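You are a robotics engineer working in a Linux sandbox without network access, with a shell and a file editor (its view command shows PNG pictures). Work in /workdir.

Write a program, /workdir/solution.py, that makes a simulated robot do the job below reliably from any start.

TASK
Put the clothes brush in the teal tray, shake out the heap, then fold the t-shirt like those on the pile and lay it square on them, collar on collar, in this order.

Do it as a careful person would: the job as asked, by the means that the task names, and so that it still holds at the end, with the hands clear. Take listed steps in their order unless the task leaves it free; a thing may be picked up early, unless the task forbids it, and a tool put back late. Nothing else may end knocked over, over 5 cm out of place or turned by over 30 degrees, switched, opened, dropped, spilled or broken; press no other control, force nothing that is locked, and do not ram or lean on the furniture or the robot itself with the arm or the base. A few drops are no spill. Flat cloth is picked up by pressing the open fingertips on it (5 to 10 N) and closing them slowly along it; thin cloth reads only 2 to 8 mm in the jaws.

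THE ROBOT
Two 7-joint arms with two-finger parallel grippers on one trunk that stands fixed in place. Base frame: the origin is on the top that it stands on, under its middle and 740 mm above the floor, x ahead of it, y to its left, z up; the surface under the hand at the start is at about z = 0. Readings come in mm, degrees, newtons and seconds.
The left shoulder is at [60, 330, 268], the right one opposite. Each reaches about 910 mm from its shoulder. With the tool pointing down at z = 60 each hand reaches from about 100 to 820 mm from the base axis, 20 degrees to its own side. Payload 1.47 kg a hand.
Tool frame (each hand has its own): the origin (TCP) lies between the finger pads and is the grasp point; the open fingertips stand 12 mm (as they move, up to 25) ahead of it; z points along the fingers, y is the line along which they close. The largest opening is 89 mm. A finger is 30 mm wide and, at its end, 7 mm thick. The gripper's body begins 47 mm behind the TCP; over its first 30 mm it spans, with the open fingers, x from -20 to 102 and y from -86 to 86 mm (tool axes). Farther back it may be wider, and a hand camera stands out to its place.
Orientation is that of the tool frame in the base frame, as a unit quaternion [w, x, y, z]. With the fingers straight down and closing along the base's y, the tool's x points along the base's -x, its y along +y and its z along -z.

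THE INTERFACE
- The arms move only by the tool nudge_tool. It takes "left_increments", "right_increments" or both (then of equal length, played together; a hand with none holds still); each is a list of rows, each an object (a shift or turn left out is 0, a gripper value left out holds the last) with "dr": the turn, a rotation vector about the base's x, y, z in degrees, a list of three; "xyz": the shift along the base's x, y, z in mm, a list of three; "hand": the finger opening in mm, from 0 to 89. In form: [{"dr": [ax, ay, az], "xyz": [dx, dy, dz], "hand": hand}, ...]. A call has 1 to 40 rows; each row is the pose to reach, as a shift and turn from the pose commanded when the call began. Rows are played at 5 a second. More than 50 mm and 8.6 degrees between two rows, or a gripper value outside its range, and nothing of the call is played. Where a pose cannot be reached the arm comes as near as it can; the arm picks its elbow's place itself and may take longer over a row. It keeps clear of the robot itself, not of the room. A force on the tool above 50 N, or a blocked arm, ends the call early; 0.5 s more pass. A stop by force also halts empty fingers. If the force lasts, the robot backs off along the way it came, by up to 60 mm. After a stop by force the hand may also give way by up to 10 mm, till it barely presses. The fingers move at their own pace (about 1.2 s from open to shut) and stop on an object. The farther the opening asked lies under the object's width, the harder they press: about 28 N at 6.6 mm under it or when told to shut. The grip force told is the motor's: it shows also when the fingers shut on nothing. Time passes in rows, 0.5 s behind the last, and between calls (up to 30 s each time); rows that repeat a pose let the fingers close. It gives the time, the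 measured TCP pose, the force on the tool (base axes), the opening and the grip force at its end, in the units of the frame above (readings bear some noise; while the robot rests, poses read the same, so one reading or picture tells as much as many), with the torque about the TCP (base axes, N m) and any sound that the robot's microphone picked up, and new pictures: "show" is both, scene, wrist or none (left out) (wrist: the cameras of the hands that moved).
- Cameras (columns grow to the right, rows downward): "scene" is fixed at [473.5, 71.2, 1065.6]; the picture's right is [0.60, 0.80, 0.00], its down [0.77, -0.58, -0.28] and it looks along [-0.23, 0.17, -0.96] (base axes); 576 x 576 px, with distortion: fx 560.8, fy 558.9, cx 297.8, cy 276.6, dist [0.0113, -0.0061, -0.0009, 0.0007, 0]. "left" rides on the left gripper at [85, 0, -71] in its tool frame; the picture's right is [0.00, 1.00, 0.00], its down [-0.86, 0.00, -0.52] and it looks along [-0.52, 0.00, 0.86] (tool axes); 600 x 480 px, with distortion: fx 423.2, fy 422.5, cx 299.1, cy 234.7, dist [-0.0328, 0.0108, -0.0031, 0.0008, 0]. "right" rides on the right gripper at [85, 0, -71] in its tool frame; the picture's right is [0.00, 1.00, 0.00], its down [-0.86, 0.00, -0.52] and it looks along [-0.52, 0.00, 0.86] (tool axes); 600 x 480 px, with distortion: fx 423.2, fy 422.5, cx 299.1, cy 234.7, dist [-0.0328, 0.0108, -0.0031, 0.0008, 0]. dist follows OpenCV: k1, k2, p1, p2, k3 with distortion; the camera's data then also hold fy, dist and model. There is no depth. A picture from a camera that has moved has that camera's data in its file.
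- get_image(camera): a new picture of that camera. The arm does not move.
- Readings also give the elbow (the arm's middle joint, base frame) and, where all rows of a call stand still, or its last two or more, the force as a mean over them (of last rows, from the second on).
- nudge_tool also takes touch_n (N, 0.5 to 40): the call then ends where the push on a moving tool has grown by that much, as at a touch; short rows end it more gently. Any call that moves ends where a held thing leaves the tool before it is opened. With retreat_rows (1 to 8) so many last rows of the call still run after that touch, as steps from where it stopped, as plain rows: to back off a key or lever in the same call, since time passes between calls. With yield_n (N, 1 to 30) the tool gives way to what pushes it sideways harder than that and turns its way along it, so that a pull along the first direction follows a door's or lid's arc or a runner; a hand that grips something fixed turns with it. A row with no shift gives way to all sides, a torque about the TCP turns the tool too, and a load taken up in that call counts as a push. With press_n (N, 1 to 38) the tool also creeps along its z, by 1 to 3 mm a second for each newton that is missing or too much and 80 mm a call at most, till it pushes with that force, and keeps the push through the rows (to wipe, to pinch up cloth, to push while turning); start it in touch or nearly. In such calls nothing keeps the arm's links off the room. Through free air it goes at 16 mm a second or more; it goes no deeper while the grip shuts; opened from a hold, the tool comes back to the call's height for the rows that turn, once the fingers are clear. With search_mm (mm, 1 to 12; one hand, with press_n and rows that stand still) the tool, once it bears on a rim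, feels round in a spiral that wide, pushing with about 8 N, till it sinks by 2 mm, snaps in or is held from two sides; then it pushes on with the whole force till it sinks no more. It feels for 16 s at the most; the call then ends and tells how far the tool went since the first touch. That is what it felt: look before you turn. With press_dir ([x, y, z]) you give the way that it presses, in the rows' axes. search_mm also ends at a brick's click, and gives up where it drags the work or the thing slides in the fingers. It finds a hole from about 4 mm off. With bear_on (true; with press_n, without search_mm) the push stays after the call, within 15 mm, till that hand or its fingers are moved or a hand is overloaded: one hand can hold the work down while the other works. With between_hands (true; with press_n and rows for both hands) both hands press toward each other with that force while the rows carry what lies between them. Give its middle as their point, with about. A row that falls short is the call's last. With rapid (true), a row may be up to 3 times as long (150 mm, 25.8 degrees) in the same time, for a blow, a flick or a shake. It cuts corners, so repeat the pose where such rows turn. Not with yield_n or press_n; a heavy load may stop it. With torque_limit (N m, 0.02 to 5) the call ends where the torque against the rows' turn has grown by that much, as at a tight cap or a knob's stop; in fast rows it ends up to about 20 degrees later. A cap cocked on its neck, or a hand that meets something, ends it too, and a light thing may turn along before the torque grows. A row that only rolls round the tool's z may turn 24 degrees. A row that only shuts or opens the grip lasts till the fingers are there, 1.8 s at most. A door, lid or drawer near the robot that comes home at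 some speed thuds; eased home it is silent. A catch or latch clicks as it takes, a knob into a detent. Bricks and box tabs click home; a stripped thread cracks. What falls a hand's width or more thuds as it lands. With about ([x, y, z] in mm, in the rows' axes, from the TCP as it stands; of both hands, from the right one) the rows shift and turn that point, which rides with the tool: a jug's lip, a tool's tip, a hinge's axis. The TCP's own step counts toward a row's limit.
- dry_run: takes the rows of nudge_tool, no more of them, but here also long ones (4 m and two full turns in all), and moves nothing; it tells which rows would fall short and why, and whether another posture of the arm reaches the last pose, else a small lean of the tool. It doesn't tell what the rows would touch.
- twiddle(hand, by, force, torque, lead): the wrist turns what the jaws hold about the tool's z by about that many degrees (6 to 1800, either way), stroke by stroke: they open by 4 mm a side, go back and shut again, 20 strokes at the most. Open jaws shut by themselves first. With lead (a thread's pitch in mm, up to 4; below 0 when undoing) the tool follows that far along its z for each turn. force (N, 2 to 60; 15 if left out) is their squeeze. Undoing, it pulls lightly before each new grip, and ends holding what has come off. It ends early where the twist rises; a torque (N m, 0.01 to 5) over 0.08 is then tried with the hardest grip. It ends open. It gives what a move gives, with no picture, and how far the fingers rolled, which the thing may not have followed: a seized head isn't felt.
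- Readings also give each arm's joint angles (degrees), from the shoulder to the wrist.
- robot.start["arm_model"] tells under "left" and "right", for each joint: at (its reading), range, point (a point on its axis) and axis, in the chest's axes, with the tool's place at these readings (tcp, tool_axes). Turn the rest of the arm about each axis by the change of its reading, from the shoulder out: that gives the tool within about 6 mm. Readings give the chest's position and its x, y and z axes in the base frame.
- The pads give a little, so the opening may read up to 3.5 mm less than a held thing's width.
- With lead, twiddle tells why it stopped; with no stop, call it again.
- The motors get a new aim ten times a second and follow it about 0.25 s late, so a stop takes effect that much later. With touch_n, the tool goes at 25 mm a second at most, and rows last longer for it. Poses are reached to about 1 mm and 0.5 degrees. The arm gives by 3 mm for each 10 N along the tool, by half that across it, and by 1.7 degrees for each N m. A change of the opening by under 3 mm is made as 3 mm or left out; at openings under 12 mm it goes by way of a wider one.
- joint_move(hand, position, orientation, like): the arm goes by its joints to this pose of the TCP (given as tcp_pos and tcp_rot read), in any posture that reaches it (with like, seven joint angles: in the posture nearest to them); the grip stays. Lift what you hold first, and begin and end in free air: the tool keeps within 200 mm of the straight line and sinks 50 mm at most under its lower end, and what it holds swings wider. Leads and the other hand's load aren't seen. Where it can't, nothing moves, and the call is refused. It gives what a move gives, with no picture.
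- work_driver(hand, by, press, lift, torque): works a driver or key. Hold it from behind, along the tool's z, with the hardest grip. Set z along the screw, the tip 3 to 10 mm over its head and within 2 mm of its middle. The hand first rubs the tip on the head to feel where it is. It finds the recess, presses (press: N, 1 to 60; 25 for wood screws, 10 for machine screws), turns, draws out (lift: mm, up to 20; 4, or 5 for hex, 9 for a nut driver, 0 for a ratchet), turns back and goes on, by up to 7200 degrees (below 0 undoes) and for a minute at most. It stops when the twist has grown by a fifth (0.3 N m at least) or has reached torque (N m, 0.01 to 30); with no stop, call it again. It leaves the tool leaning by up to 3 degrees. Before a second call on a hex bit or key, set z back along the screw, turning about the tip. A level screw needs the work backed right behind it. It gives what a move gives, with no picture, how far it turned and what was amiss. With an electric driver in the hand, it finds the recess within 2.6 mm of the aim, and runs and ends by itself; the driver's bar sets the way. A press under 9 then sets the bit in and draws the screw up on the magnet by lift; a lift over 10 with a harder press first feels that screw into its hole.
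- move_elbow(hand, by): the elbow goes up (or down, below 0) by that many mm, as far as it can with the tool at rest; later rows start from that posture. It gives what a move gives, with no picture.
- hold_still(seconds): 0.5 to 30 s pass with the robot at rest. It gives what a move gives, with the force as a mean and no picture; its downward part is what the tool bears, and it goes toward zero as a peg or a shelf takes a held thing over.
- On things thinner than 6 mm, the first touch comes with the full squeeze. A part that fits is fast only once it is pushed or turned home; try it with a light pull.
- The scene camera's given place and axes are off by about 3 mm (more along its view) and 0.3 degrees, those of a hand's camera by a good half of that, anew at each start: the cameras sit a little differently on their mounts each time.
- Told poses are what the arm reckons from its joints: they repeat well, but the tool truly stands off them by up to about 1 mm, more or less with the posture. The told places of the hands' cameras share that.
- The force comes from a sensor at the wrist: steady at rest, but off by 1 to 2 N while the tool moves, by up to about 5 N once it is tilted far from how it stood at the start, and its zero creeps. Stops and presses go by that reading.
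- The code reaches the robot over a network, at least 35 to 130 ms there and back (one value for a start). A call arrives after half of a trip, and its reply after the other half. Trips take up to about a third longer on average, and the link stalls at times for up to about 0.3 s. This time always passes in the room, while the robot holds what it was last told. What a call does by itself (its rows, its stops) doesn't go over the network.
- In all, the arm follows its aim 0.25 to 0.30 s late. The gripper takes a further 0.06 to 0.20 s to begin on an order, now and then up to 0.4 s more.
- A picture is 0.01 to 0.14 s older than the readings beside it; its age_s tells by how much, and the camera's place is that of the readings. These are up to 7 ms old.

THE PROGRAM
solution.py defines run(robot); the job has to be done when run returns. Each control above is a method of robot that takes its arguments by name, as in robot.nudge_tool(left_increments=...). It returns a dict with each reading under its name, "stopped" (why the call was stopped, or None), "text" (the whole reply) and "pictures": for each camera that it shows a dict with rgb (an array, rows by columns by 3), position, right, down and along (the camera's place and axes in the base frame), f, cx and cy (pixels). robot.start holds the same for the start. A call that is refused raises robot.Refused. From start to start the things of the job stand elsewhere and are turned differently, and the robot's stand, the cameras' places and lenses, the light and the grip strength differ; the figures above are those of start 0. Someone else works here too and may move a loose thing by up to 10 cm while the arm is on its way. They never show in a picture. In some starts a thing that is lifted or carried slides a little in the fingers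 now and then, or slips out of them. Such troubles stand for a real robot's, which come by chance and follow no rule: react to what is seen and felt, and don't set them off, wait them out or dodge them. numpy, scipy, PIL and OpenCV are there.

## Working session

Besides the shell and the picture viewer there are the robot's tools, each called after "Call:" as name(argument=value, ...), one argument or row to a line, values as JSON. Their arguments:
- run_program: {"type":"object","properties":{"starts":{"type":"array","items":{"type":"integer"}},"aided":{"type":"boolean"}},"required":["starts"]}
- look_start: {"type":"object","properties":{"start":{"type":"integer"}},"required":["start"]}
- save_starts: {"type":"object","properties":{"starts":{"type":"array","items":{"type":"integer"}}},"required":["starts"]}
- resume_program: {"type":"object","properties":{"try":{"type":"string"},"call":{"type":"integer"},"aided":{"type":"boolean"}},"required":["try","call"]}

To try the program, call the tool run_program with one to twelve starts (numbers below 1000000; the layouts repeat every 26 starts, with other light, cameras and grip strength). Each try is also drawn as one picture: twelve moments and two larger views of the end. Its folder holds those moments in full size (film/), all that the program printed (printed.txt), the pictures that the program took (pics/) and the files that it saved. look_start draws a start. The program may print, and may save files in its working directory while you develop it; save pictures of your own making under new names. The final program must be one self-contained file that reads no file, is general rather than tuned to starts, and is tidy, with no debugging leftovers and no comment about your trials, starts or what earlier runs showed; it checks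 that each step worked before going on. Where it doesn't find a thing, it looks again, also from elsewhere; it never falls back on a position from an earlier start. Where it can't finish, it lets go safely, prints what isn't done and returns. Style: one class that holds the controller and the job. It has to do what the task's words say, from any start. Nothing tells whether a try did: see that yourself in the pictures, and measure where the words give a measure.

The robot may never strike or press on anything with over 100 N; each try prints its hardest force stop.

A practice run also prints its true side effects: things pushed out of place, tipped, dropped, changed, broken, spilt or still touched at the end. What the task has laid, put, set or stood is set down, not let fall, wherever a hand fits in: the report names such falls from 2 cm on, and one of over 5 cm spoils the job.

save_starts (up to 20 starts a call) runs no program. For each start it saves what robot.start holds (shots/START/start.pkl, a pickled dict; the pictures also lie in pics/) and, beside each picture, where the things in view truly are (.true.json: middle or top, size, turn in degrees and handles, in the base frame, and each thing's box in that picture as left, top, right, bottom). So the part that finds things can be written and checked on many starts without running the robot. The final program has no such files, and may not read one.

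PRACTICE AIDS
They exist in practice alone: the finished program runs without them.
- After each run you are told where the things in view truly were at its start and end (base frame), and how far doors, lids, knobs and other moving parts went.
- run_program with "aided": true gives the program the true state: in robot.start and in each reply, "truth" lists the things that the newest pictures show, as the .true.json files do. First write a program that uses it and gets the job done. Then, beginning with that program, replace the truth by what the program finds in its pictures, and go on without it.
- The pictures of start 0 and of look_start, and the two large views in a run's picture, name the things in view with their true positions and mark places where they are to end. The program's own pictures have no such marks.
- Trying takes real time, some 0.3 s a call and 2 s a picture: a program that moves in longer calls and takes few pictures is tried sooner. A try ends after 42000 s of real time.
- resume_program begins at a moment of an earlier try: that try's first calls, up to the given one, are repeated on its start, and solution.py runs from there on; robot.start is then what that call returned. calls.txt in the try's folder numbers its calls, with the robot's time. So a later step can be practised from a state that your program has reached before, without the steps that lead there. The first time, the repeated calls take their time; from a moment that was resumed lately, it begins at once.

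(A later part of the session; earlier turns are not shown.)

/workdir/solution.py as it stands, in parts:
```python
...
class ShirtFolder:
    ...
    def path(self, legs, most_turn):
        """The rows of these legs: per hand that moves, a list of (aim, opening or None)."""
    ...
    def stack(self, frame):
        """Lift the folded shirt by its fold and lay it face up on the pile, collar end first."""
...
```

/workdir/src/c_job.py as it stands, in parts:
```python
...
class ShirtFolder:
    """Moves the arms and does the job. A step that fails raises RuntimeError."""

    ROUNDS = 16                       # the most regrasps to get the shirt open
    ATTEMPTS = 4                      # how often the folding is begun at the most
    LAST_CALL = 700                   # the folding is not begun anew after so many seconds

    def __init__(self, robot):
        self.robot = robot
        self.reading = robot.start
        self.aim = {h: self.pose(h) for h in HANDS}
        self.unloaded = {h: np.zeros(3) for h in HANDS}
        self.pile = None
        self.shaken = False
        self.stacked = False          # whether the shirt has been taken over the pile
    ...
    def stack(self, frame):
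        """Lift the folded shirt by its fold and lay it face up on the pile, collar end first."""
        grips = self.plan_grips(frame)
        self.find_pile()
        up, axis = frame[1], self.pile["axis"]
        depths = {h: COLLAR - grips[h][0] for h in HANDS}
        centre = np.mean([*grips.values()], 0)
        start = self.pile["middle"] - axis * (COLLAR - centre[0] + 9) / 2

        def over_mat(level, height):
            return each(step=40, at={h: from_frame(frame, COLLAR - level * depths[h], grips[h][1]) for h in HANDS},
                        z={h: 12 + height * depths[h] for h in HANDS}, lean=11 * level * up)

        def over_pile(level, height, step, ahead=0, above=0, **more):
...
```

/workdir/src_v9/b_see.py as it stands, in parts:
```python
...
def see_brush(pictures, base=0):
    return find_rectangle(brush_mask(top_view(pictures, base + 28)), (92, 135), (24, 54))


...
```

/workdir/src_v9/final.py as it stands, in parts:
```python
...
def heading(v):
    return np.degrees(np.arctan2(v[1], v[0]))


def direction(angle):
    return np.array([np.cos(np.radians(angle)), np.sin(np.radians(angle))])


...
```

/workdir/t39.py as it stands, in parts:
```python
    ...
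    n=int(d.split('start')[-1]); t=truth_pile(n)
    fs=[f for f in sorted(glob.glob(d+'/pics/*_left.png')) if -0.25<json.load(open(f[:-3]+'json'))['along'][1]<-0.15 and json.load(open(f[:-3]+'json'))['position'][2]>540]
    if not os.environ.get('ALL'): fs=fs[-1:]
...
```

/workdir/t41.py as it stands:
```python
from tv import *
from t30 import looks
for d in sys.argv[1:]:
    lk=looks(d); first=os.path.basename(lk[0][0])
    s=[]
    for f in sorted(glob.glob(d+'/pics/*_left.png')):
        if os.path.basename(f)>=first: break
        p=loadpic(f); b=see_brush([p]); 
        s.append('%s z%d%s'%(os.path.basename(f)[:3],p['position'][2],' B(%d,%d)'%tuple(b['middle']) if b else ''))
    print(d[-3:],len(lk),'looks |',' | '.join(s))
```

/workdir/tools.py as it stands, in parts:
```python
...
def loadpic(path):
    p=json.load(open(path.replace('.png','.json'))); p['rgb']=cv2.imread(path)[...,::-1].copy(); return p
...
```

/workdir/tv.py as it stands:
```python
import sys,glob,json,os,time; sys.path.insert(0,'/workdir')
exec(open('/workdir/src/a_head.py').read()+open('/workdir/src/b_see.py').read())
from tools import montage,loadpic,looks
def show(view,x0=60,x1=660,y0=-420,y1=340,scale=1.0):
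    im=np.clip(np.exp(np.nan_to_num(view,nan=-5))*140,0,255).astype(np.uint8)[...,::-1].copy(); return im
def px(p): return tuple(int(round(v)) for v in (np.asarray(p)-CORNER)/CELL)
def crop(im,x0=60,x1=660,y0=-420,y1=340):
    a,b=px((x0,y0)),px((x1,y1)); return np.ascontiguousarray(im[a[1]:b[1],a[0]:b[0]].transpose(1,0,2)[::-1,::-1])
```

View /workdir/tmp/b151.png

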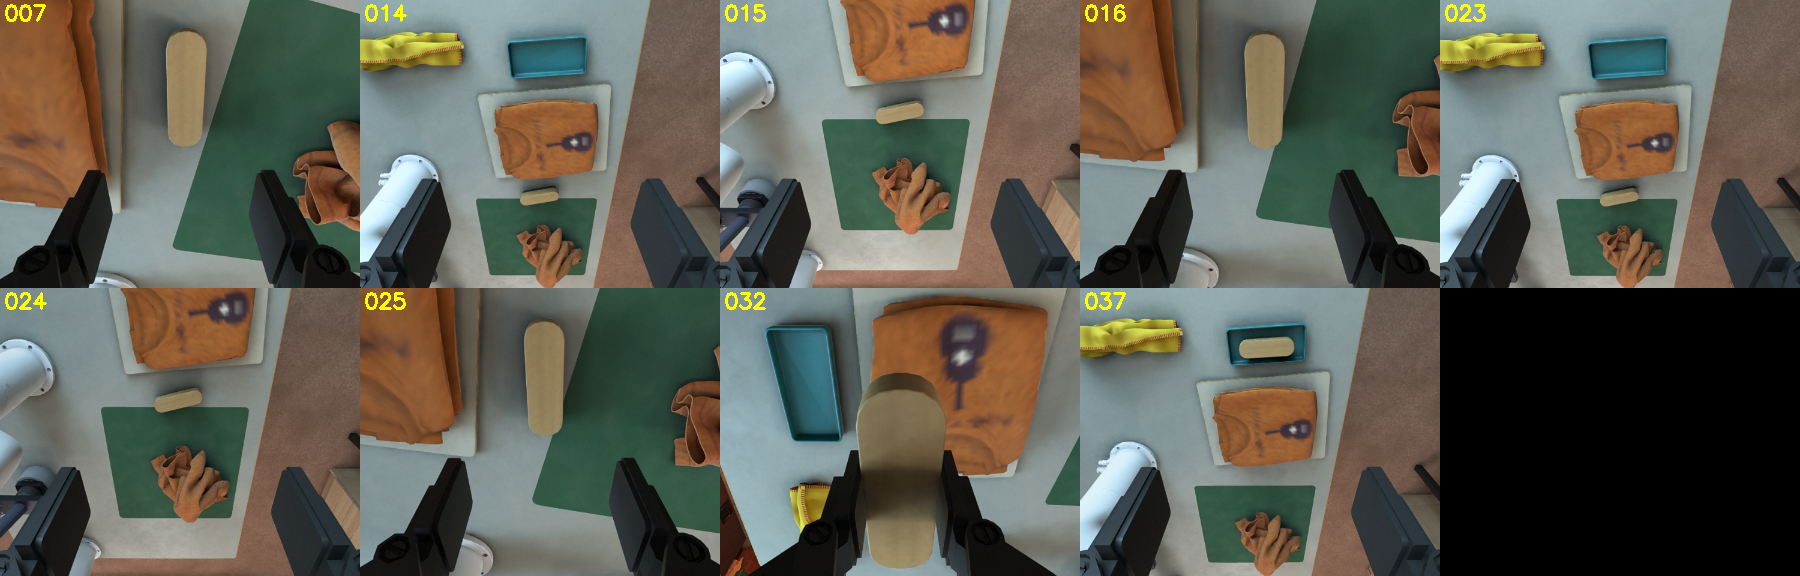

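View /workdir/runs/028_start151/film.png

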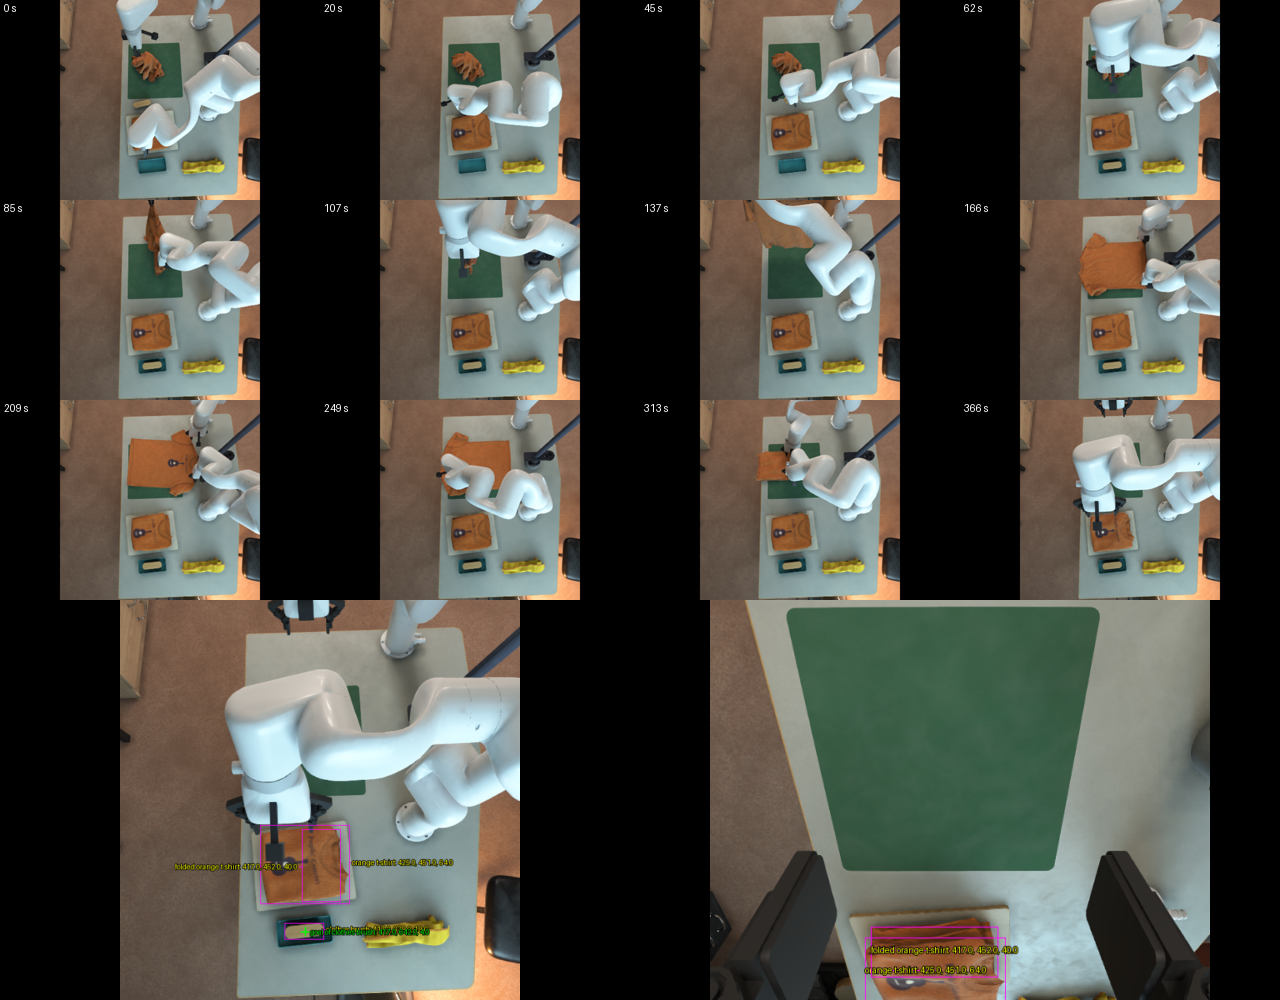

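```bash
cd /workdir && python3 mkfinal.py && md5sum solution.py && python3 - <<'E'
p='/workdir/src/c_job.py'; s=open(p).read()
old='''        up, axis = frame[1], self.pile["axis"]
'''
new='''        up, axis = frame[1], direction(heading(self.pile["axis"]) - self.SETTLING)
'''
assert s.count(old)==1; s=s.replace(old,new)
old='''    LAST_CALL = 700                   # the folding is not begun anew after so many seconds
'''
assert s.count(old)==1
s=s.replace(old,old+'''    SETTLING = 2                      # degrees by which the shirt turns as it is laid on the pile
''')
open(p,'w').write(s)
E
python3 mkfinal.py && diff src_v9/final.py solution.py; python3 -c "import solution" && mkdir -p src_v10 && cp src/*.py src_v10/ && cp solution.py src_v10/final.py && md5sum solution.py; sed -n 1,40p tm.py
```

```text
e58586bfd11e1c2287cc2d99081b32de  solution.py
476a477
>     SETTLING = 2                      # degrees by which the shirt turns as it is laid on the pile
1017c1018
<         up, axis = frame[1], self.pile["axis"]
---
>         up, axis = frame[1], direction(heading(self.pile["axis"]) - self.SETTLING)
2da09d8153d0106fc21157c942123225  solution.py
import sys,os,runpy,glob,pickle; sys.path.insert(0,'/workdir')
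from mock import Mock
import numpy as np
n=int(sys.argv[1]); d=f'/workdir/tmp/mock_start{n}'; os.makedirs(d,exist_ok=True); os.chdir(d); os.system('rm -f v*.pkl text.txt')
f=Mock(n,int(sys.argv[2]),flat=(1 if len(sys.argv)>3 else None))
runpy.run_path('/workdir/solution.py')['run'](f); print('robot time',f.t)
```

```bash
cd /workdir && timeout 300 python3 tm.py 10 1 flat 2>&1 | tail -5; python3 - <<'E'
import sys; sys.path.insert(0,'/workdir')
import solution as S, numpy as np
# exercise stack() on its own with stubs for the robot's parts
class J(S.ShirtFolder):
    def __init__(s): s.legs=[]; s.pile=dict(middle=np.array([400.,450]),axis=S.direction(4))
    def plan_grips(s,f): return {'left':np.array([290.,80]),'right':np.array([290.,-80])}
    def find_pile(s): pass
    def scoop(s,*a): pass
    def check_hold(s,*a): pass
    def move(s,*l,**k): s.legs+=l
j=J(); j.stack((np.array([140.,0]),S.direction(0)))
l=j.legs[-1]; print(S.heading(l['left']['at']-l['right']['at'])-90, l['left']['at'], l['right']['at'])
E
```

```text
Not done: shake out the t-shirt, fold it and lay it on the pile (the t-shirt's sides are not folded straight)
robot time 739.4000000000267
1.9999999999999858 [509.6395083  533.87745954] [515.22342778 373.97492722]
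```

Call:
run_program(
  starts=[156,158,159,160,161,163,165,168,169,172,176,178],
  aided=false,
)

```text
start 156: the program ran to its end; ended at 308 s after 144 calls; force stops 0; side effects: none; picture: runs/029_start156/film.png
truly, at the start (base frame, mm): clothes brush middle [487.0, 251.0, 15.0], turned 73.0 degrees; teal tray top [361.0, 646.0, 4.0], turned 85.0 degrees; orange t-shirt middle [438.0, 11.0, 37.0], its own corners (two of the hem, then the upper outer ends) [[521.0, 2.0, 2.0], [430.0, -15.0, 2.0], [420.0, 113.0, 1.0], [495.0, -63.0, 1.0]], the middle of its top edge [342.0, 75.0, 2.0], 17% lying open; folded orange t-shirt middle [374.0, 460.0, 40.0], turned 91.0 degrees; folded orange t-shirt middle [377.0, 456.0, 19.0], turned 88.0 degrees; shirt board middle [377.0, 458.0, 5.0], turned 90.0 degrees; teal tray middle [361.0, 646.0, 10.0], turned 85.0 degrees
truly, at the end (base frame, mm): clothes brush middle [361.0, 644.0, 19.0], turned 86.0 degrees; teal tray top [361.0, 646.0, 4.0], turned 85.0 degrees; orange t-shirt middle [387.0, 459.0, 62.0], its own corners (two of the hem, then the upper outer ends) [[273.0, 410.0, 54.0], [274.0, 531.0, 58.0], [329.0, 427.0, 69.0], [373.0, 497.0, 58.0]], the middle of its top edge [262.0, 451.0, 52.0], 27% lying open; folded orange t-shirt middle [374.0, 460.0, 40.0], turned 91.0 degrees

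start 158: the program ran to its end; ended at 387 s after 185 calls; force stops 0; side effects: none; picture: runs/029_start158/film.png
truly, at the start (base frame, mm): clothes brush middle [510.0, 261.0, 15.0], turned 85.0 degrees; teal tray top [432.0, 641.0, 4.0], turned 110.0 degrees; orange t-shirt middle [441.0, 43.0, 38.0], its own corners (two of the hem, then the upper outer ends) [[417.0, 99.0, 4.0], [460.0, 57.0, 2.0], [427.0, -77.0, 1.0], [371.0, 48.0, 1.0]], the middle of its top edge [438.0, 18.0, 68.0], 16% lying open; folded orange t-shirt middle [392.0, 434.0, 40.0], turned 91.0 degrees; folded orange t-shirt middle [395.0, 430.0, 19.0], turned 89.0 degrees; shirt board middle [395.0, 433.0, 5.0], turned 90.0 degrees; teal tray middle [432.0, 641.0, 10.0], turned 110.0 degrees; yellow duster middle [118.0, 658.0, 22.0], its own corners [[-4.0, 639.0, 21.0], [58.0, 664.0, 0.0], [226.0, 642.0, 2.0], [251.0, 664.0, 25.0]], 20% lying open
truly, at the end (base frame, mm): clothes brush middle [433.0, 639.0, 19.0], turned 110.0 degrees; teal tray top [432.0, 641.0, 4.0], turned 110.0 degrees; orange t-shirt middle [405.0, 430.0, 62.0], its own corners (two of the hem, then the upper outer ends) [[295.0, 388.0, 59.0], [293.0, 488.0, 53.0], [369.0, 390.0, 66.0], [373.0, 472.0, 66.0]], the middle of its top edge [283.0, 421.0, 53.0], 27% lying open; folded orange t-shirt middle [393.0, 434.0, 40.0], turned 91.0 degrees

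start 159: the program ran to its end; ended at 579 s after 258 calls; force stops 0; side effects: none; picture: runs/029_start159/film.png
truly, at the start (base frame, mm): clothes brush middle [479.0, 255.0, 15.0], turned 69.0 degrees; teal tray top [428.0, 647.0, 4.0], turned 85.0 degrees; orange t-shirt middle [432.0, 29.0, 37.0], its own corners (two of the hem, then the upper outer ends) [[349.0, 38.0, 2.0], [440.0, 55.0, 2.0], [450.0, -73.0, 1.0], [375.0, 103.0, 1.0]], the middle of its top edge [528.0, -35.0, 2.0], 17% lying open; folded orange t-shirt middle [348.0, 448.0, 40.0], turned 97.0 degrees; folded orange t-shirt middle [347.0, 440.0, 19.0], turned 94.0 degrees; shirt board middle [350.0, 447.0, 5.0], turned 96.0 degrees; teal tray middle [428.0, 647.0, 10.0], turned 85.0 degrees
truly, at the end (base frame, mm): clothes brush middle [428.0, 644.0, 19.0], turned 85.0 degrees; teal tray top [428.0, 647.0, 4.0], turned 85.0 degrees; orange t-shirt middle [361.0, 456.0, 62.0], its own corners (two of the hem, then the upper outer ends) [[267.0, 408.0, 69.0], [245.0, 535.0, 52.0], [288.0, 500.0, 60.0], [319.0, 465.0, 67.0]], the middle of its top edge [247.0, 442.0, 52.0], 28% lying open; folded orange t-shirt middle [348.0, 448.0, 40.0], turned 97.0 degrees

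start 160: the program ran to its end; ended at 143 s after 67 calls; force stops 0; side effects: none; picture: runs/029_start160/film.png
truly, at the start (base frame, mm): clothes brush middle [459.0, 255.0, 15.0], turned 103.0 degrees; teal tray top [418.0, 639.0, 4.0], turned 91.0 degrees; orange t-shirt middle [438.0, 11.0, 37.0], its own corners (two of the hem, then the upper outer ends) [[521.0, 2.0, 2.0], [430.0, -15.0, 2.0], [420.0, 113.0, 1.0], [495.0, -63.0, 1.0]], the middle of its top edge [342.0, 75.0, 2.0], 17% lying open; folded orange t-shirt middle [437.0, 444.0, 40.0], turned 94.0 degrees; folded orange t-shirt middle [436.0, 438.0, 19.0], turned 92.0 degrees; shirt board middle [439.0, 443.0, 5.0], turned 93.0 degrees; teal tray middle [418.0, 639.0, 10.0], turned 91.0 degrees; yellow duster middle [118.0, 658.0, 22.0], its own corners [[-4.0, 639.0, 21.0], [58.0, 664.0, 0.0], [226.0, 642.0, 2.0], [251.0, 664.0, 25.0]], 20% lying open
truly, at the end (base frame, mm): clothes brush middle [491.0, 193.0, 17.0], turned 144.0 degrees; teal tray top [418.0, 639.0, 4.0], turned 91.0 degrees; orange t-shirt middle [438.0, 11.0, 37.0], its own corners (two of the hem, then the upper outer ends) [[521.0, 2.0, 2.0], [430.0, -15.0, 2.0], [420.0, 113.0, 1.0], [495.0, -63.0, 1.0]], the middle of its top edge [342.0, 75.0, 2.0], 17% lying open; folded orange t-shirt middle [437.0, 444.0, 40.0], turned 94.0 degrees; folded orange t-shirt middle [436.0, 438.0, 19.0], turned 92.0 degrees; shirt board middle [439.0, 443.0, 5.0], turned 93.0 degrees
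Not done: put the brush in the tray; shake out the t-shirt, fold it and lay it on the pile (the brush does not lie in the tray)

start 161: the program ran to its end; ended at 341 s after 162 calls; force stops 0; side effects: none; picture: runs/029_start161/film.png
truly, at the start (base frame, mm): clothes brush middle [532.0, 249.0, 15.0], turned 85.0 degrees; teal tray top [407.0, 647.0, 4.0], turned 61.0 degrees; orange t-shirt middle [432.0, 29.0, 37.0], its own corners (two of the hem, then the upper outer ends) [[349.0, 38.0, 2.0], [440.0, 55.0, 2.0], [450.0, -73.0, 1.0], [375.0, 103.0, 1.0]], the middle of its top edge [528.0, -35.0, 2.0], 17% lying open; folded orange t-shirt middle [400.0, 431.0, 40.0], turned 90.0 degrees; folded orange t-shirt middle [403.0, 428.0, 19.0], turned 88.0 degrees; shirt board middle [403.0, 430.0, 5.0], turned 89.0 degrees; teal tray middle [407.0, 647.0, 10.0], turned 61.0 degrees
truly, at the end (base frame, mm): clothes brush middle [408.0, 649.0, 19.0], turned 61.0 degrees; teal tray top [407.0, 647.0, 4.0], turned 61.0 degrees; orange t-shirt middle [407.0, 435.0, 63.0], its own corners (two of the hem, then the upper outer ends) [[306.0, 395.0, 60.0], [308.0, 508.0, 52.0], [363.0, 397.0, 75.0], [386.0, 467.0, 55.0]], the middle of its top edge [290.0, 427.0, 52.0], 27% lying open; folded orange t-shirt middle [400.0, 431.0, 40.0], turned 90.0 degrees

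start 163: the program ran to its end; ended at 282 s after 133 calls; force stops 0; side effects: none; picture: runs/029_start163/film.png
truly, at the start (base frame, mm): clothes brush middle [484.0, 288.0, 15.0], turned 88.0 degrees; teal tray top [449.0, 650.0, 4.0], turned 88.0 degrees; orange t-shirt middle [429.0, -3.0, 38.0], its own corners (two of the hem, then the upper outer ends) [[453.0, -59.0, 4.0], [410.0, -17.0, 2.0], [443.0, 117.0, 1.0], [499.0, -8.0, 1.0]], the middle of its top edge [432.0, 22.0, 68.0], 16% lying open; folded orange t-shirt middle [345.0, 461.0, 40.0], turned 89.0 degrees; folded orange t-shirt middle [348.0, 459.0, 19.0], turned 87.0 degrees; shirt board middle [348.0, 460.0, 5.0], turned 88.0 degrees; teal tray middle [449.0, 650.0, 10.0], turned 88.0 degrees
truly, at the end (base frame, mm): clothes brush middle [448.0, 650.0, 19.0], turned 88.0 degrees; teal tray top [449.0, 650.0, 4.0], turned 88.0 degrees; orange t-shirt middle [357.0, 462.0, 63.0], its own corners (two of the hem, then the upper outer ends) [[239.0, 397.0, 52.0], [253.0, 537.0, 52.0], [327.0, 426.0, 68.0], [331.0, 487.0, 55.0]], the middle of its top edge [239.0, 462.0, 52.0], 27% lying open; folded orange t-shirt middle [345.0, 461.0, 40.0], turned 89.0 degrees

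start 165: the program ran to its end; ended at 290 s after 134 calls; force stops 0; side effects: none; picture: runs/029_start165/film.png
truly, at the start (base frame, mm): clothes brush middle [504.0, 257.0, 15.0], turned 64.0 degrees; teal tray top [421.0, 638.0, 4.0], turned 88.0 degrees; orange t-shirt middle [429.0, -3.0, 38.0], its own corners (two of the hem, then the upper outer ends) [[453.0, -59.0, 4.0], [410.0, -17.0, 2.0], [443.0, 117.0, 1.0], [499.0, -8.0, 1.0]], the middle of its top edge [432.0, 22.0, 68.0], 16% lying open; folded orange t-shirt middle [372.0, 447.0, 40.0], turned 94.0 degrees; folded orange t-shirt middle [371.0, 441.0, 19.0], turned 92.0 degrees; shirt board middle [374.0, 446.0, 5.0], turned 93.0 degrees; teal tray middle [421.0, 638.0, 10.0], turned 88.0 degrees; yellow duster middle [118.0, 658.0, 22.0], its own corners [[-4.0, 639.0, 21.0], [58.0, 664.0, 0.0], [226.0, 642.0, 2.0], [251.0, 664.0, 25.0]], 20% lying open
truly, at the end (base frame, mm): clothes brush middle [420.0, 638.0, 19.0], turned 88.0 degrees; teal tray top [421.0, 638.0, 4.0], turned 88.0 degrees; orange t-shirt middle [381.0, 451.0, 63.0], its own corners (two of the hem, then the upper outer ends) [[285.0, 422.0, 64.0], [278.0, 520.0, 53.0], [343.0, 423.0, 73.0], [339.0, 475.0, 60.0]], the middle of its top edge [265.0, 444.0, 52.0], 28% lying open; folded orange t-shirt middle [372.0, 447.0, 40.0], turned 94.0 degrees

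start 168: the program ran to its end; ended at 624 s after 288 calls; force stops 0; side effects: none; picture: runs/029_start168/film.png
truly, at the start (base frame, mm): clothes brush middle [515.0, 268.0, 15.0], turned 86.0 degrees; teal tray top [423.0, 642.0, 4.0], turned 91.0 degrees; orange t-shirt middle [438.0, 11.0, 37.0], its own corners (two of the hem, then the upper outer ends) [[521.0, 2.0, 2.0], [430.0, -15.0, 2.0], [420.0, 113.0, 1.0], [495.0, -63.0, 1.0]], the middle of its top edge [342.0, 75.0, 2.0], 17% lying open; folded orange t-shirt middle [398.0, 441.0, 40.0], turned 85.0 degrees; folded orange t-shirt middle [400.0, 442.0, 19.0], turned 83.0 degrees; shirt board middle [400.0, 439.0, 5.0], turned 84.0 degrees; teal tray middle [423.0, 642.0, 10.0], turned 91.0 degrees
truly, at the end (base frame, mm): clothes brush middle [424.0, 641.0, 19.0], turned 90.0 degrees; teal tray top [423.0, 642.0, 4.0], turned 91.0 degrees; orange t-shirt middle [406.0, 441.0, 62.0], its own corners (two of the hem, then the upper outer ends) [[304.0, 417.0, 56.0], [321.0, 525.0, 60.0], [351.0, 417.0, 69.0], [386.0, 473.0, 55.0]], the middle of its top edge [289.0, 451.0, 52.0], 28% lying open; folded orange t-shirt middle [398.0, 441.0, 40.0], turned 85.0 degrees

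start 169: the program ran to its end; ended at 347 s after 165 calls; force stops 0; side effects: none; picture: runs/029_start169/film.png
truly, at the start (base frame, mm): clothes brush middle [536.0, 264.0, 15.0], turned 69.0 degrees; teal tray top [435.0, 645.0, 4.0], turned 90.0 degrees; orange t-shirt middle [441.0, 43.0, 38.0], its own corners (two of the hem, then the upper outer ends) [[417.0, 99.0, 4.0], [460.0, 57.0, 2.0], [427.0, -77.0, 1.0], [371.0, 48.0, 1.0]], the middle of its top edge [438.0, 18.0, 68.0], 16% lying open; folded orange t-shirt middle [371.0, 456.0, 40.0], turned 96.0 degrees; folded orange t-shirt middle [370.0, 449.0, 19.0], turned 94.0 degrees; shirt board middle [373.0, 456.0, 5.0], turned 95.0 degrees; teal tray middle [435.0, 645.0, 10.0], turned 90.0 degrees
truly, at the end (base frame, mm): clothes brush middle [435.0, 645.0, 19.0], turned 90.0 degrees; teal tray top [435.0, 645.0, 4.0], turned 90.0 degrees; orange t-shirt middle [382.0, 458.0, 63.0], its own corners (two of the hem, then the upper outer ends) [[284.0, 403.0, 52.0], [270.0, 517.0, 60.0], [334.0, 423.0, 72.0], [345.0, 487.0, 58.0]], the middle of its top edge [261.0, 449.0, 52.0], 28% lying open; folded orange t-shirt middle [371.0, 456.0, 40.0], turned 96.0 degrees

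start 172: the program ran to its end; ended at 456 s after 220 calls; force stops 0; side effects: none; picture: runs/029_start172/film.png
truly, at the start (base frame, mm): clothes brush middle [463.0, 247.0, 15.0], turned 83.0 degrees; teal tray top [432.0, 650.0, 4.0], turned 83.0 degrees; orange t-shirt middle [441.0, 43.0, 38.0], its own corners (two of the hem, then the upper outer ends) [[417.0, 99.0, 4.0], [460.0, 57.0, 2.0], [427.0, -77.0, 1.0], [371.0, 48.0, 1.0]], the middle of its top edge [438.0, 18.0, 68.0], 16% lying open; folded orange t-shirt middle [428.0, 441.0, 40.0], turned 98.0 degrees; folded orange t-shirt middle [428.0, 432.0, 19.0], turned 96.0 degrees; shirt board middle [431.0, 441.0, 5.0], turned 97.0 degrees; teal tray middle [432.0, 650.0, 10.0], turned 83.0 degrees
truly, at the end (base frame, mm): clothes brush middle [431.0, 648.0, 19.0], turned 83.0 degrees; teal tray top [432.0, 650.0, 4.0], turned 83.0 degrees; orange t-shirt middle [439.0, 444.0, 64.0], its own corners (two of the hem, then the upper outer ends) [[324.0, 377.0, 58.0], [333.0, 482.0, 52.0], [405.0, 403.0, 76.0], [428.0, 479.0, 59.0]], the middle of its top edge [323.0, 421.0, 53.0], 26% lying open; folded orange t-shirt middle [429.0, 441.0, 40.0], turned 98.0 degrees

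start 176: the program ran to its end; ended at 267 s after 127 calls; force stops 0; side effects: none; picture: runs/029_start176/film.png
truly, at the start (base frame, mm): clothes brush middle [439.0, 250.0, 15.0], turned 82.0 degrees; teal tray top [480.0, 647.0, 4.0], turned 79.0 degrees; orange t-shirt middle [429.0, -3.0, 38.0], its own corners (two of the hem, then the upper outer ends) [[453.0, -59.0, 4.0], [410.0, -17.0, 2.0], [443.0, 117.0, 1.0], [499.0, -8.0, 1.0]], the middle of its top edge [432.0, 22.0, 68.0], 16% lying open; folded orange t-shirt middle [352.0, 444.0, 40.0], turned 96.0 degrees; folded orange t-shirt middle [351.0, 437.0, 19.0], turned 93.0 degrees; shirt board middle [354.0, 444.0, 5.0], turned 95.0 degrees; teal tray middle [480.0, 647.0, 10.0], turned 79.0 degrees
truly, at the end (base frame, mm): clothes brush middle [480.0, 645.0, 19.0], turned 79.0 degrees; teal tray top [480.0, 647.0, 4.0], turned 79.0 degrees; orange t-shirt middle [361.0, 445.0, 63.0], its own corners (two of the hem, then the upper outer ends) [[253.0, 378.0, 55.0], [269.0, 501.0, 61.0], [313.0, 417.0, 64.0], [322.0, 473.0, 60.0]], the middle of its top edge [240.0, 442.0, 52.0], 28% lying open; folded orange t-shirt middle [352.0, 444.0, 40.0], turned 96.0 degrees

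start 178: the program ran to its end; ended at 363 s after 160 calls; force stops 0; side effects: none; picture: runs/029_start178/film.png
truly, at the start (base frame, mm): clothes brush middle [477.0, 256.0, 15.0], turned 80.0 degrees; teal tray top [399.0, 638.0, 4.0], turned 94.0 degrees; orange t-shirt middle [438.0, 11.0, 37.0], its own corners (two of the hem, then the upper outer ends) [[521.0, 2.0, 2.0], [430.0, -15.0, 2.0], [420.0, 113.0, 1.0], [495.0, -63.0, 1.0]], the middle of its top edge [342.0, 75.0, 2.0], 17% lying open; folded orange t-shirt middle [367.0, 445.0, 40.0], turned 95.0 degrees; folded orange t-shirt middle [366.0, 438.0, 19.0], turned 93.0 degrees; shirt board middle [370.0, 444.0, 5.0], turned 94.0 degrees; teal tray middle [399.0, 638.0, 10.0], turned 94.0 degrees
truly, at the end (base frame, mm): clothes brush middle [400.0, 638.0, 19.0], turned 93.0 degrees; teal tray top [399.0, 638.0, 4.0], turned 94.0 degrees; orange t-shirt middle [379.0, 443.0, 62.0], its own corners (two of the hem, then the upper outer ends) [[263.0, 349.0, 55.0], [265.0, 514.0, 58.0], [341.0, 395.0, 71.0], [339.0, 479.0, 57.0]], the middle of its top edge [265.0, 431.0, 52.0], 28% lying open; folded orange t-shirt middle [367.0, 445.0, 40.0], turned 96.0 degrees
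```

```bash
cd /workdir
cat runs/029_start160/calls.txt | awk '{printf "%s:%s ",$1,$2}'; echo; python3 - <<'E'
from tv import *
d='runs/029_start160/pics/'
fs=sorted(glob.glob(d+'*.png'))
ims=[]
for f in fs:
    p=loadpic(f); b=see_brush([p]) if 'scene' not in f else None
    print(os.path.basename(f),np.round(p['position']),b and (b['middle'].round(),round(heading(b['axis'])),round(b['length']),round(b['width'])))
for f in fs[3:23]:
    im=cv2.resize(cv2.imread(f),None,fx=.6,fy=.6); cv2.putText(im,os.path.basename(f)[:5],(4,20),0,.7,(0,255,255),2); ims.append(im)
ims+= [np.zeros_like(ims[0])]*(-len(ims)%5)
cv2.imwrite('tmp/b160.png',np.vstack([np.hstack(ims[i:i+5]) for i in range(0,len(ims),5)]))
E
python3 t39.py 4 1.2 $(ls -d runs/029_start* | grep -v 160)
```

```text
1:2.4 2:4.8 3:7.2 4:9.0 5:10.9 6:13.2 7:14.4 8:16.2 9:17.8 10:19.1 11:21.4 12:23.4 13:25.2 14:27.4 15:29.9 16:32.4 17:34.3 18:36.0 19:38.0 20:40.5 21:43.0 22:45.0 23:46.7 24:48.7 25:51.2 26:53.7 27:55.6 28:57.4 29:60.2 30:63.5 31:66.0 32:67.8 33:69.5 34:71.5 35:74.2 36:76.7 37:78.6 38:80.3 39:82.3 40:84.8 41:87.3 42:89.2 43:90.9 44:93.0 45:95.5 46:98.0 47:99.9 48:101.6 49:103.6 50:106.1 51:108.6 52:110.5 53:112.2 54:114.4 55:116.9 56:119.4 57:121.4 58:123.0 59:125.9 60:129.1 61:131.6 62:133.6 63:135.2 64:137.3 65:139.8 66:141.1 67:143.0 
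000_left.png [315. 528. 407.] None
000_right.png [304.  40. 378.] (array([455., 249.]), 13, 116, 43)
000_scene.png [ 656.  256. 1055.] None
002_right.png [ 369. -385.  586.] None
003_left.png [401. 629. 545.] (array([460., 256.]), 13, 110, 39)
005_left.png [400. 766. 544.] (array([459., 261.]), 13, 112, 52)
006_left.png [401. 504. 545.] (array([460., 256.]), 13, 110, 37)
007_left.png [543. 275. 245.] (array([461., 255.]), 13, 112, 36)
014_left.png [400. 765. 545.] (array([501., 190.]), 56, 115, 27)
015_left.png [401. 504. 544.] None
016_left.png [401. 354. 544.] None
018_left.png [401. 766. 544.] (array([500., 189.]), 54, 114, 27)
019_left.png [550. 257. 245.] None
020_left.png [401. 765. 545.] (array([501., 192.]), 56, 118, 29)
022_left.png [400. 505. 545.] None
023_left.png [400. 356. 545.] None
024_left.png [401. 765. 545.] (array([501., 192.]), 56, 119, 29)
026_left.png [549. 262. 245.] None
027_left.png [402. 765. 545.] (array([500., 189.]), 54, 114, 27)
028_left.png [401. 504. 544.] None
030_left.png [401. 355. 545.] None
031_left.png [401. 766. 545.] (array([501., 192.]), 56, 119, 29)
032_left.png [548. 261. 245.] None
034_left.png [401. 765. 544.] (array([501., 192.]), 56, 119, 29)
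035_left.png [401. 504. 545.] None
036_left.png [401. 356. 545.] None
038_left.png [402. 764. 546.] (array([500., 190.]), 54, 115, 27)
039_left.png [550. 260. 244.] None
041_left.png [401. 765. 545.] (array([501., 192.]), 56, 116, 28)
042_left.png [400. 504. 545.] None
043_left.png [401. 355. 544.] None
045_left.png [400. 766. 544.] (array([500., 191.]), 56, 117, 28)
046_left.png [550. 260. 244.] None
047_left.png [401. 765. 546.] (array([501., 192.]), 56, 119, 29)
049_left.png [400. 504. 545.] None
050_left.png [401. 355. 545.] None
051_left.png [401. 766. 544.] (array([500., 191.]), 55, 115, 27)
053_left.png [550. 259. 245.] None
054_left.png [401. 765. 545.] (array([500., 192.]), 55, 120, 30)
055_left.png [401. 504. 544.] None
057_left.png [400. 355. 545.] None
058_left.png [401. 765. 545.] (array([500., 189.]), 54, 114, 27)
059_left.png [551. 257. 245.] None
061_left.png [401. 765. 546.] (array([501., 190.]), 54, 117, 27)
062_left.png [401. 504. 544.] None
063_left.png [400. 355. 545.] None
065_left.png [400. 766. 545.] (array([501., 192.]), 56, 119, 29)
066_left.png [549. 261. 244.] None
067_left.png [402. 765. 545.] (array([501., 192.]), 56, 119, 29)
069_left.png [401. 504. 546.] None
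070_left.png [401. 356. 544.] None
071_left.png [401. 765. 544.] (array([500., 191.]), 56, 117, 28)
073_left.png [549. 260. 245.] None
074_left.png [401. 765. 545.] (array([501., 192.]), 56, 119, 29)
075_left.png [401. 504. 545.] None
077_left.png [401. 354. 546.] None
078_left.png [400. 765. 545.] (array([501., 190.]), 56, 118, 29)
079_left.png [549. 262. 244.] None
081_left.png [401. 765. 544.] (array([501., 192.]), 56, 119, 29)
082_left.png [400. 504. 544.] None
083_left.png [401. 355. 546.] None
084_left.png [400. 765. 544.] (array([500., 191.]), 56, 117, 28)
086_left.png [550. 260. 245.] None
088_left.png [371. 505. 476.] None
088_right.png [ 370. -504.  476.] None
156 true box 249x221 size 234x205 edges [10.  1.  8. -2.] out [11.  4.  6. 10.] print [65. -6.] turn -1 crease 0.0
158 true box 247x212 size 234x206 edges [ 12.   3.  -1. -10.] out [9. 3. 3. 3.] print [65. -5.] turn 2 crease 0.0
159 true box 242x232 size 232x216 edges [16.  4.  2.  3.] out [ 8.  2.  3. 13.] print [67. -9.] turn -9 crease 0.0
161 true box 248x214 size 232x210 edges [10. -2.  6.  2.] out [14.  2.  2.  2.] print [59.  0.] turn 1 crease 0.0
163 true box 240x223 size 229x209 edges [15.  0.  6. -0.] out [10.  2.  4. 10.] print [67.  1.] turn 2 crease 0.0
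165 true box 244x231 size 228x215 edges [11. -6.  8.  8.] out [12.  4.  9.  7.] print [59. -3.] turn -5 crease 0.0
168 true box 249x229 size 234x215 edges [11.  1. -1. -1.] out [13.  3.  4. 10.] print [61. -5.] turn -7 crease 0.0
169 true box 244x225 size 232x210 edges [14.  2.  6.  1.] out [9. 3. 7. 8.] print [64. -5.] turn -4 crease 0.0
172 true box 242x217 size 227x207 edges [15. -2.  6. -1.] out [11.  3.  8.  1.] print [65. -5.] turn -4 crease 0.0
176 true box 245x228 size 231x211 edges [11. -2.  4.  0.] out [12.  2.  9.  8.] print [61. -2.] turn -2 crease 0.0
178 true box 238x220 size 229x211 edges [16.  1. -3. -6.] out [8. 2. 4. 4.] print [69. -7.] turn -1 crease 0.0
```

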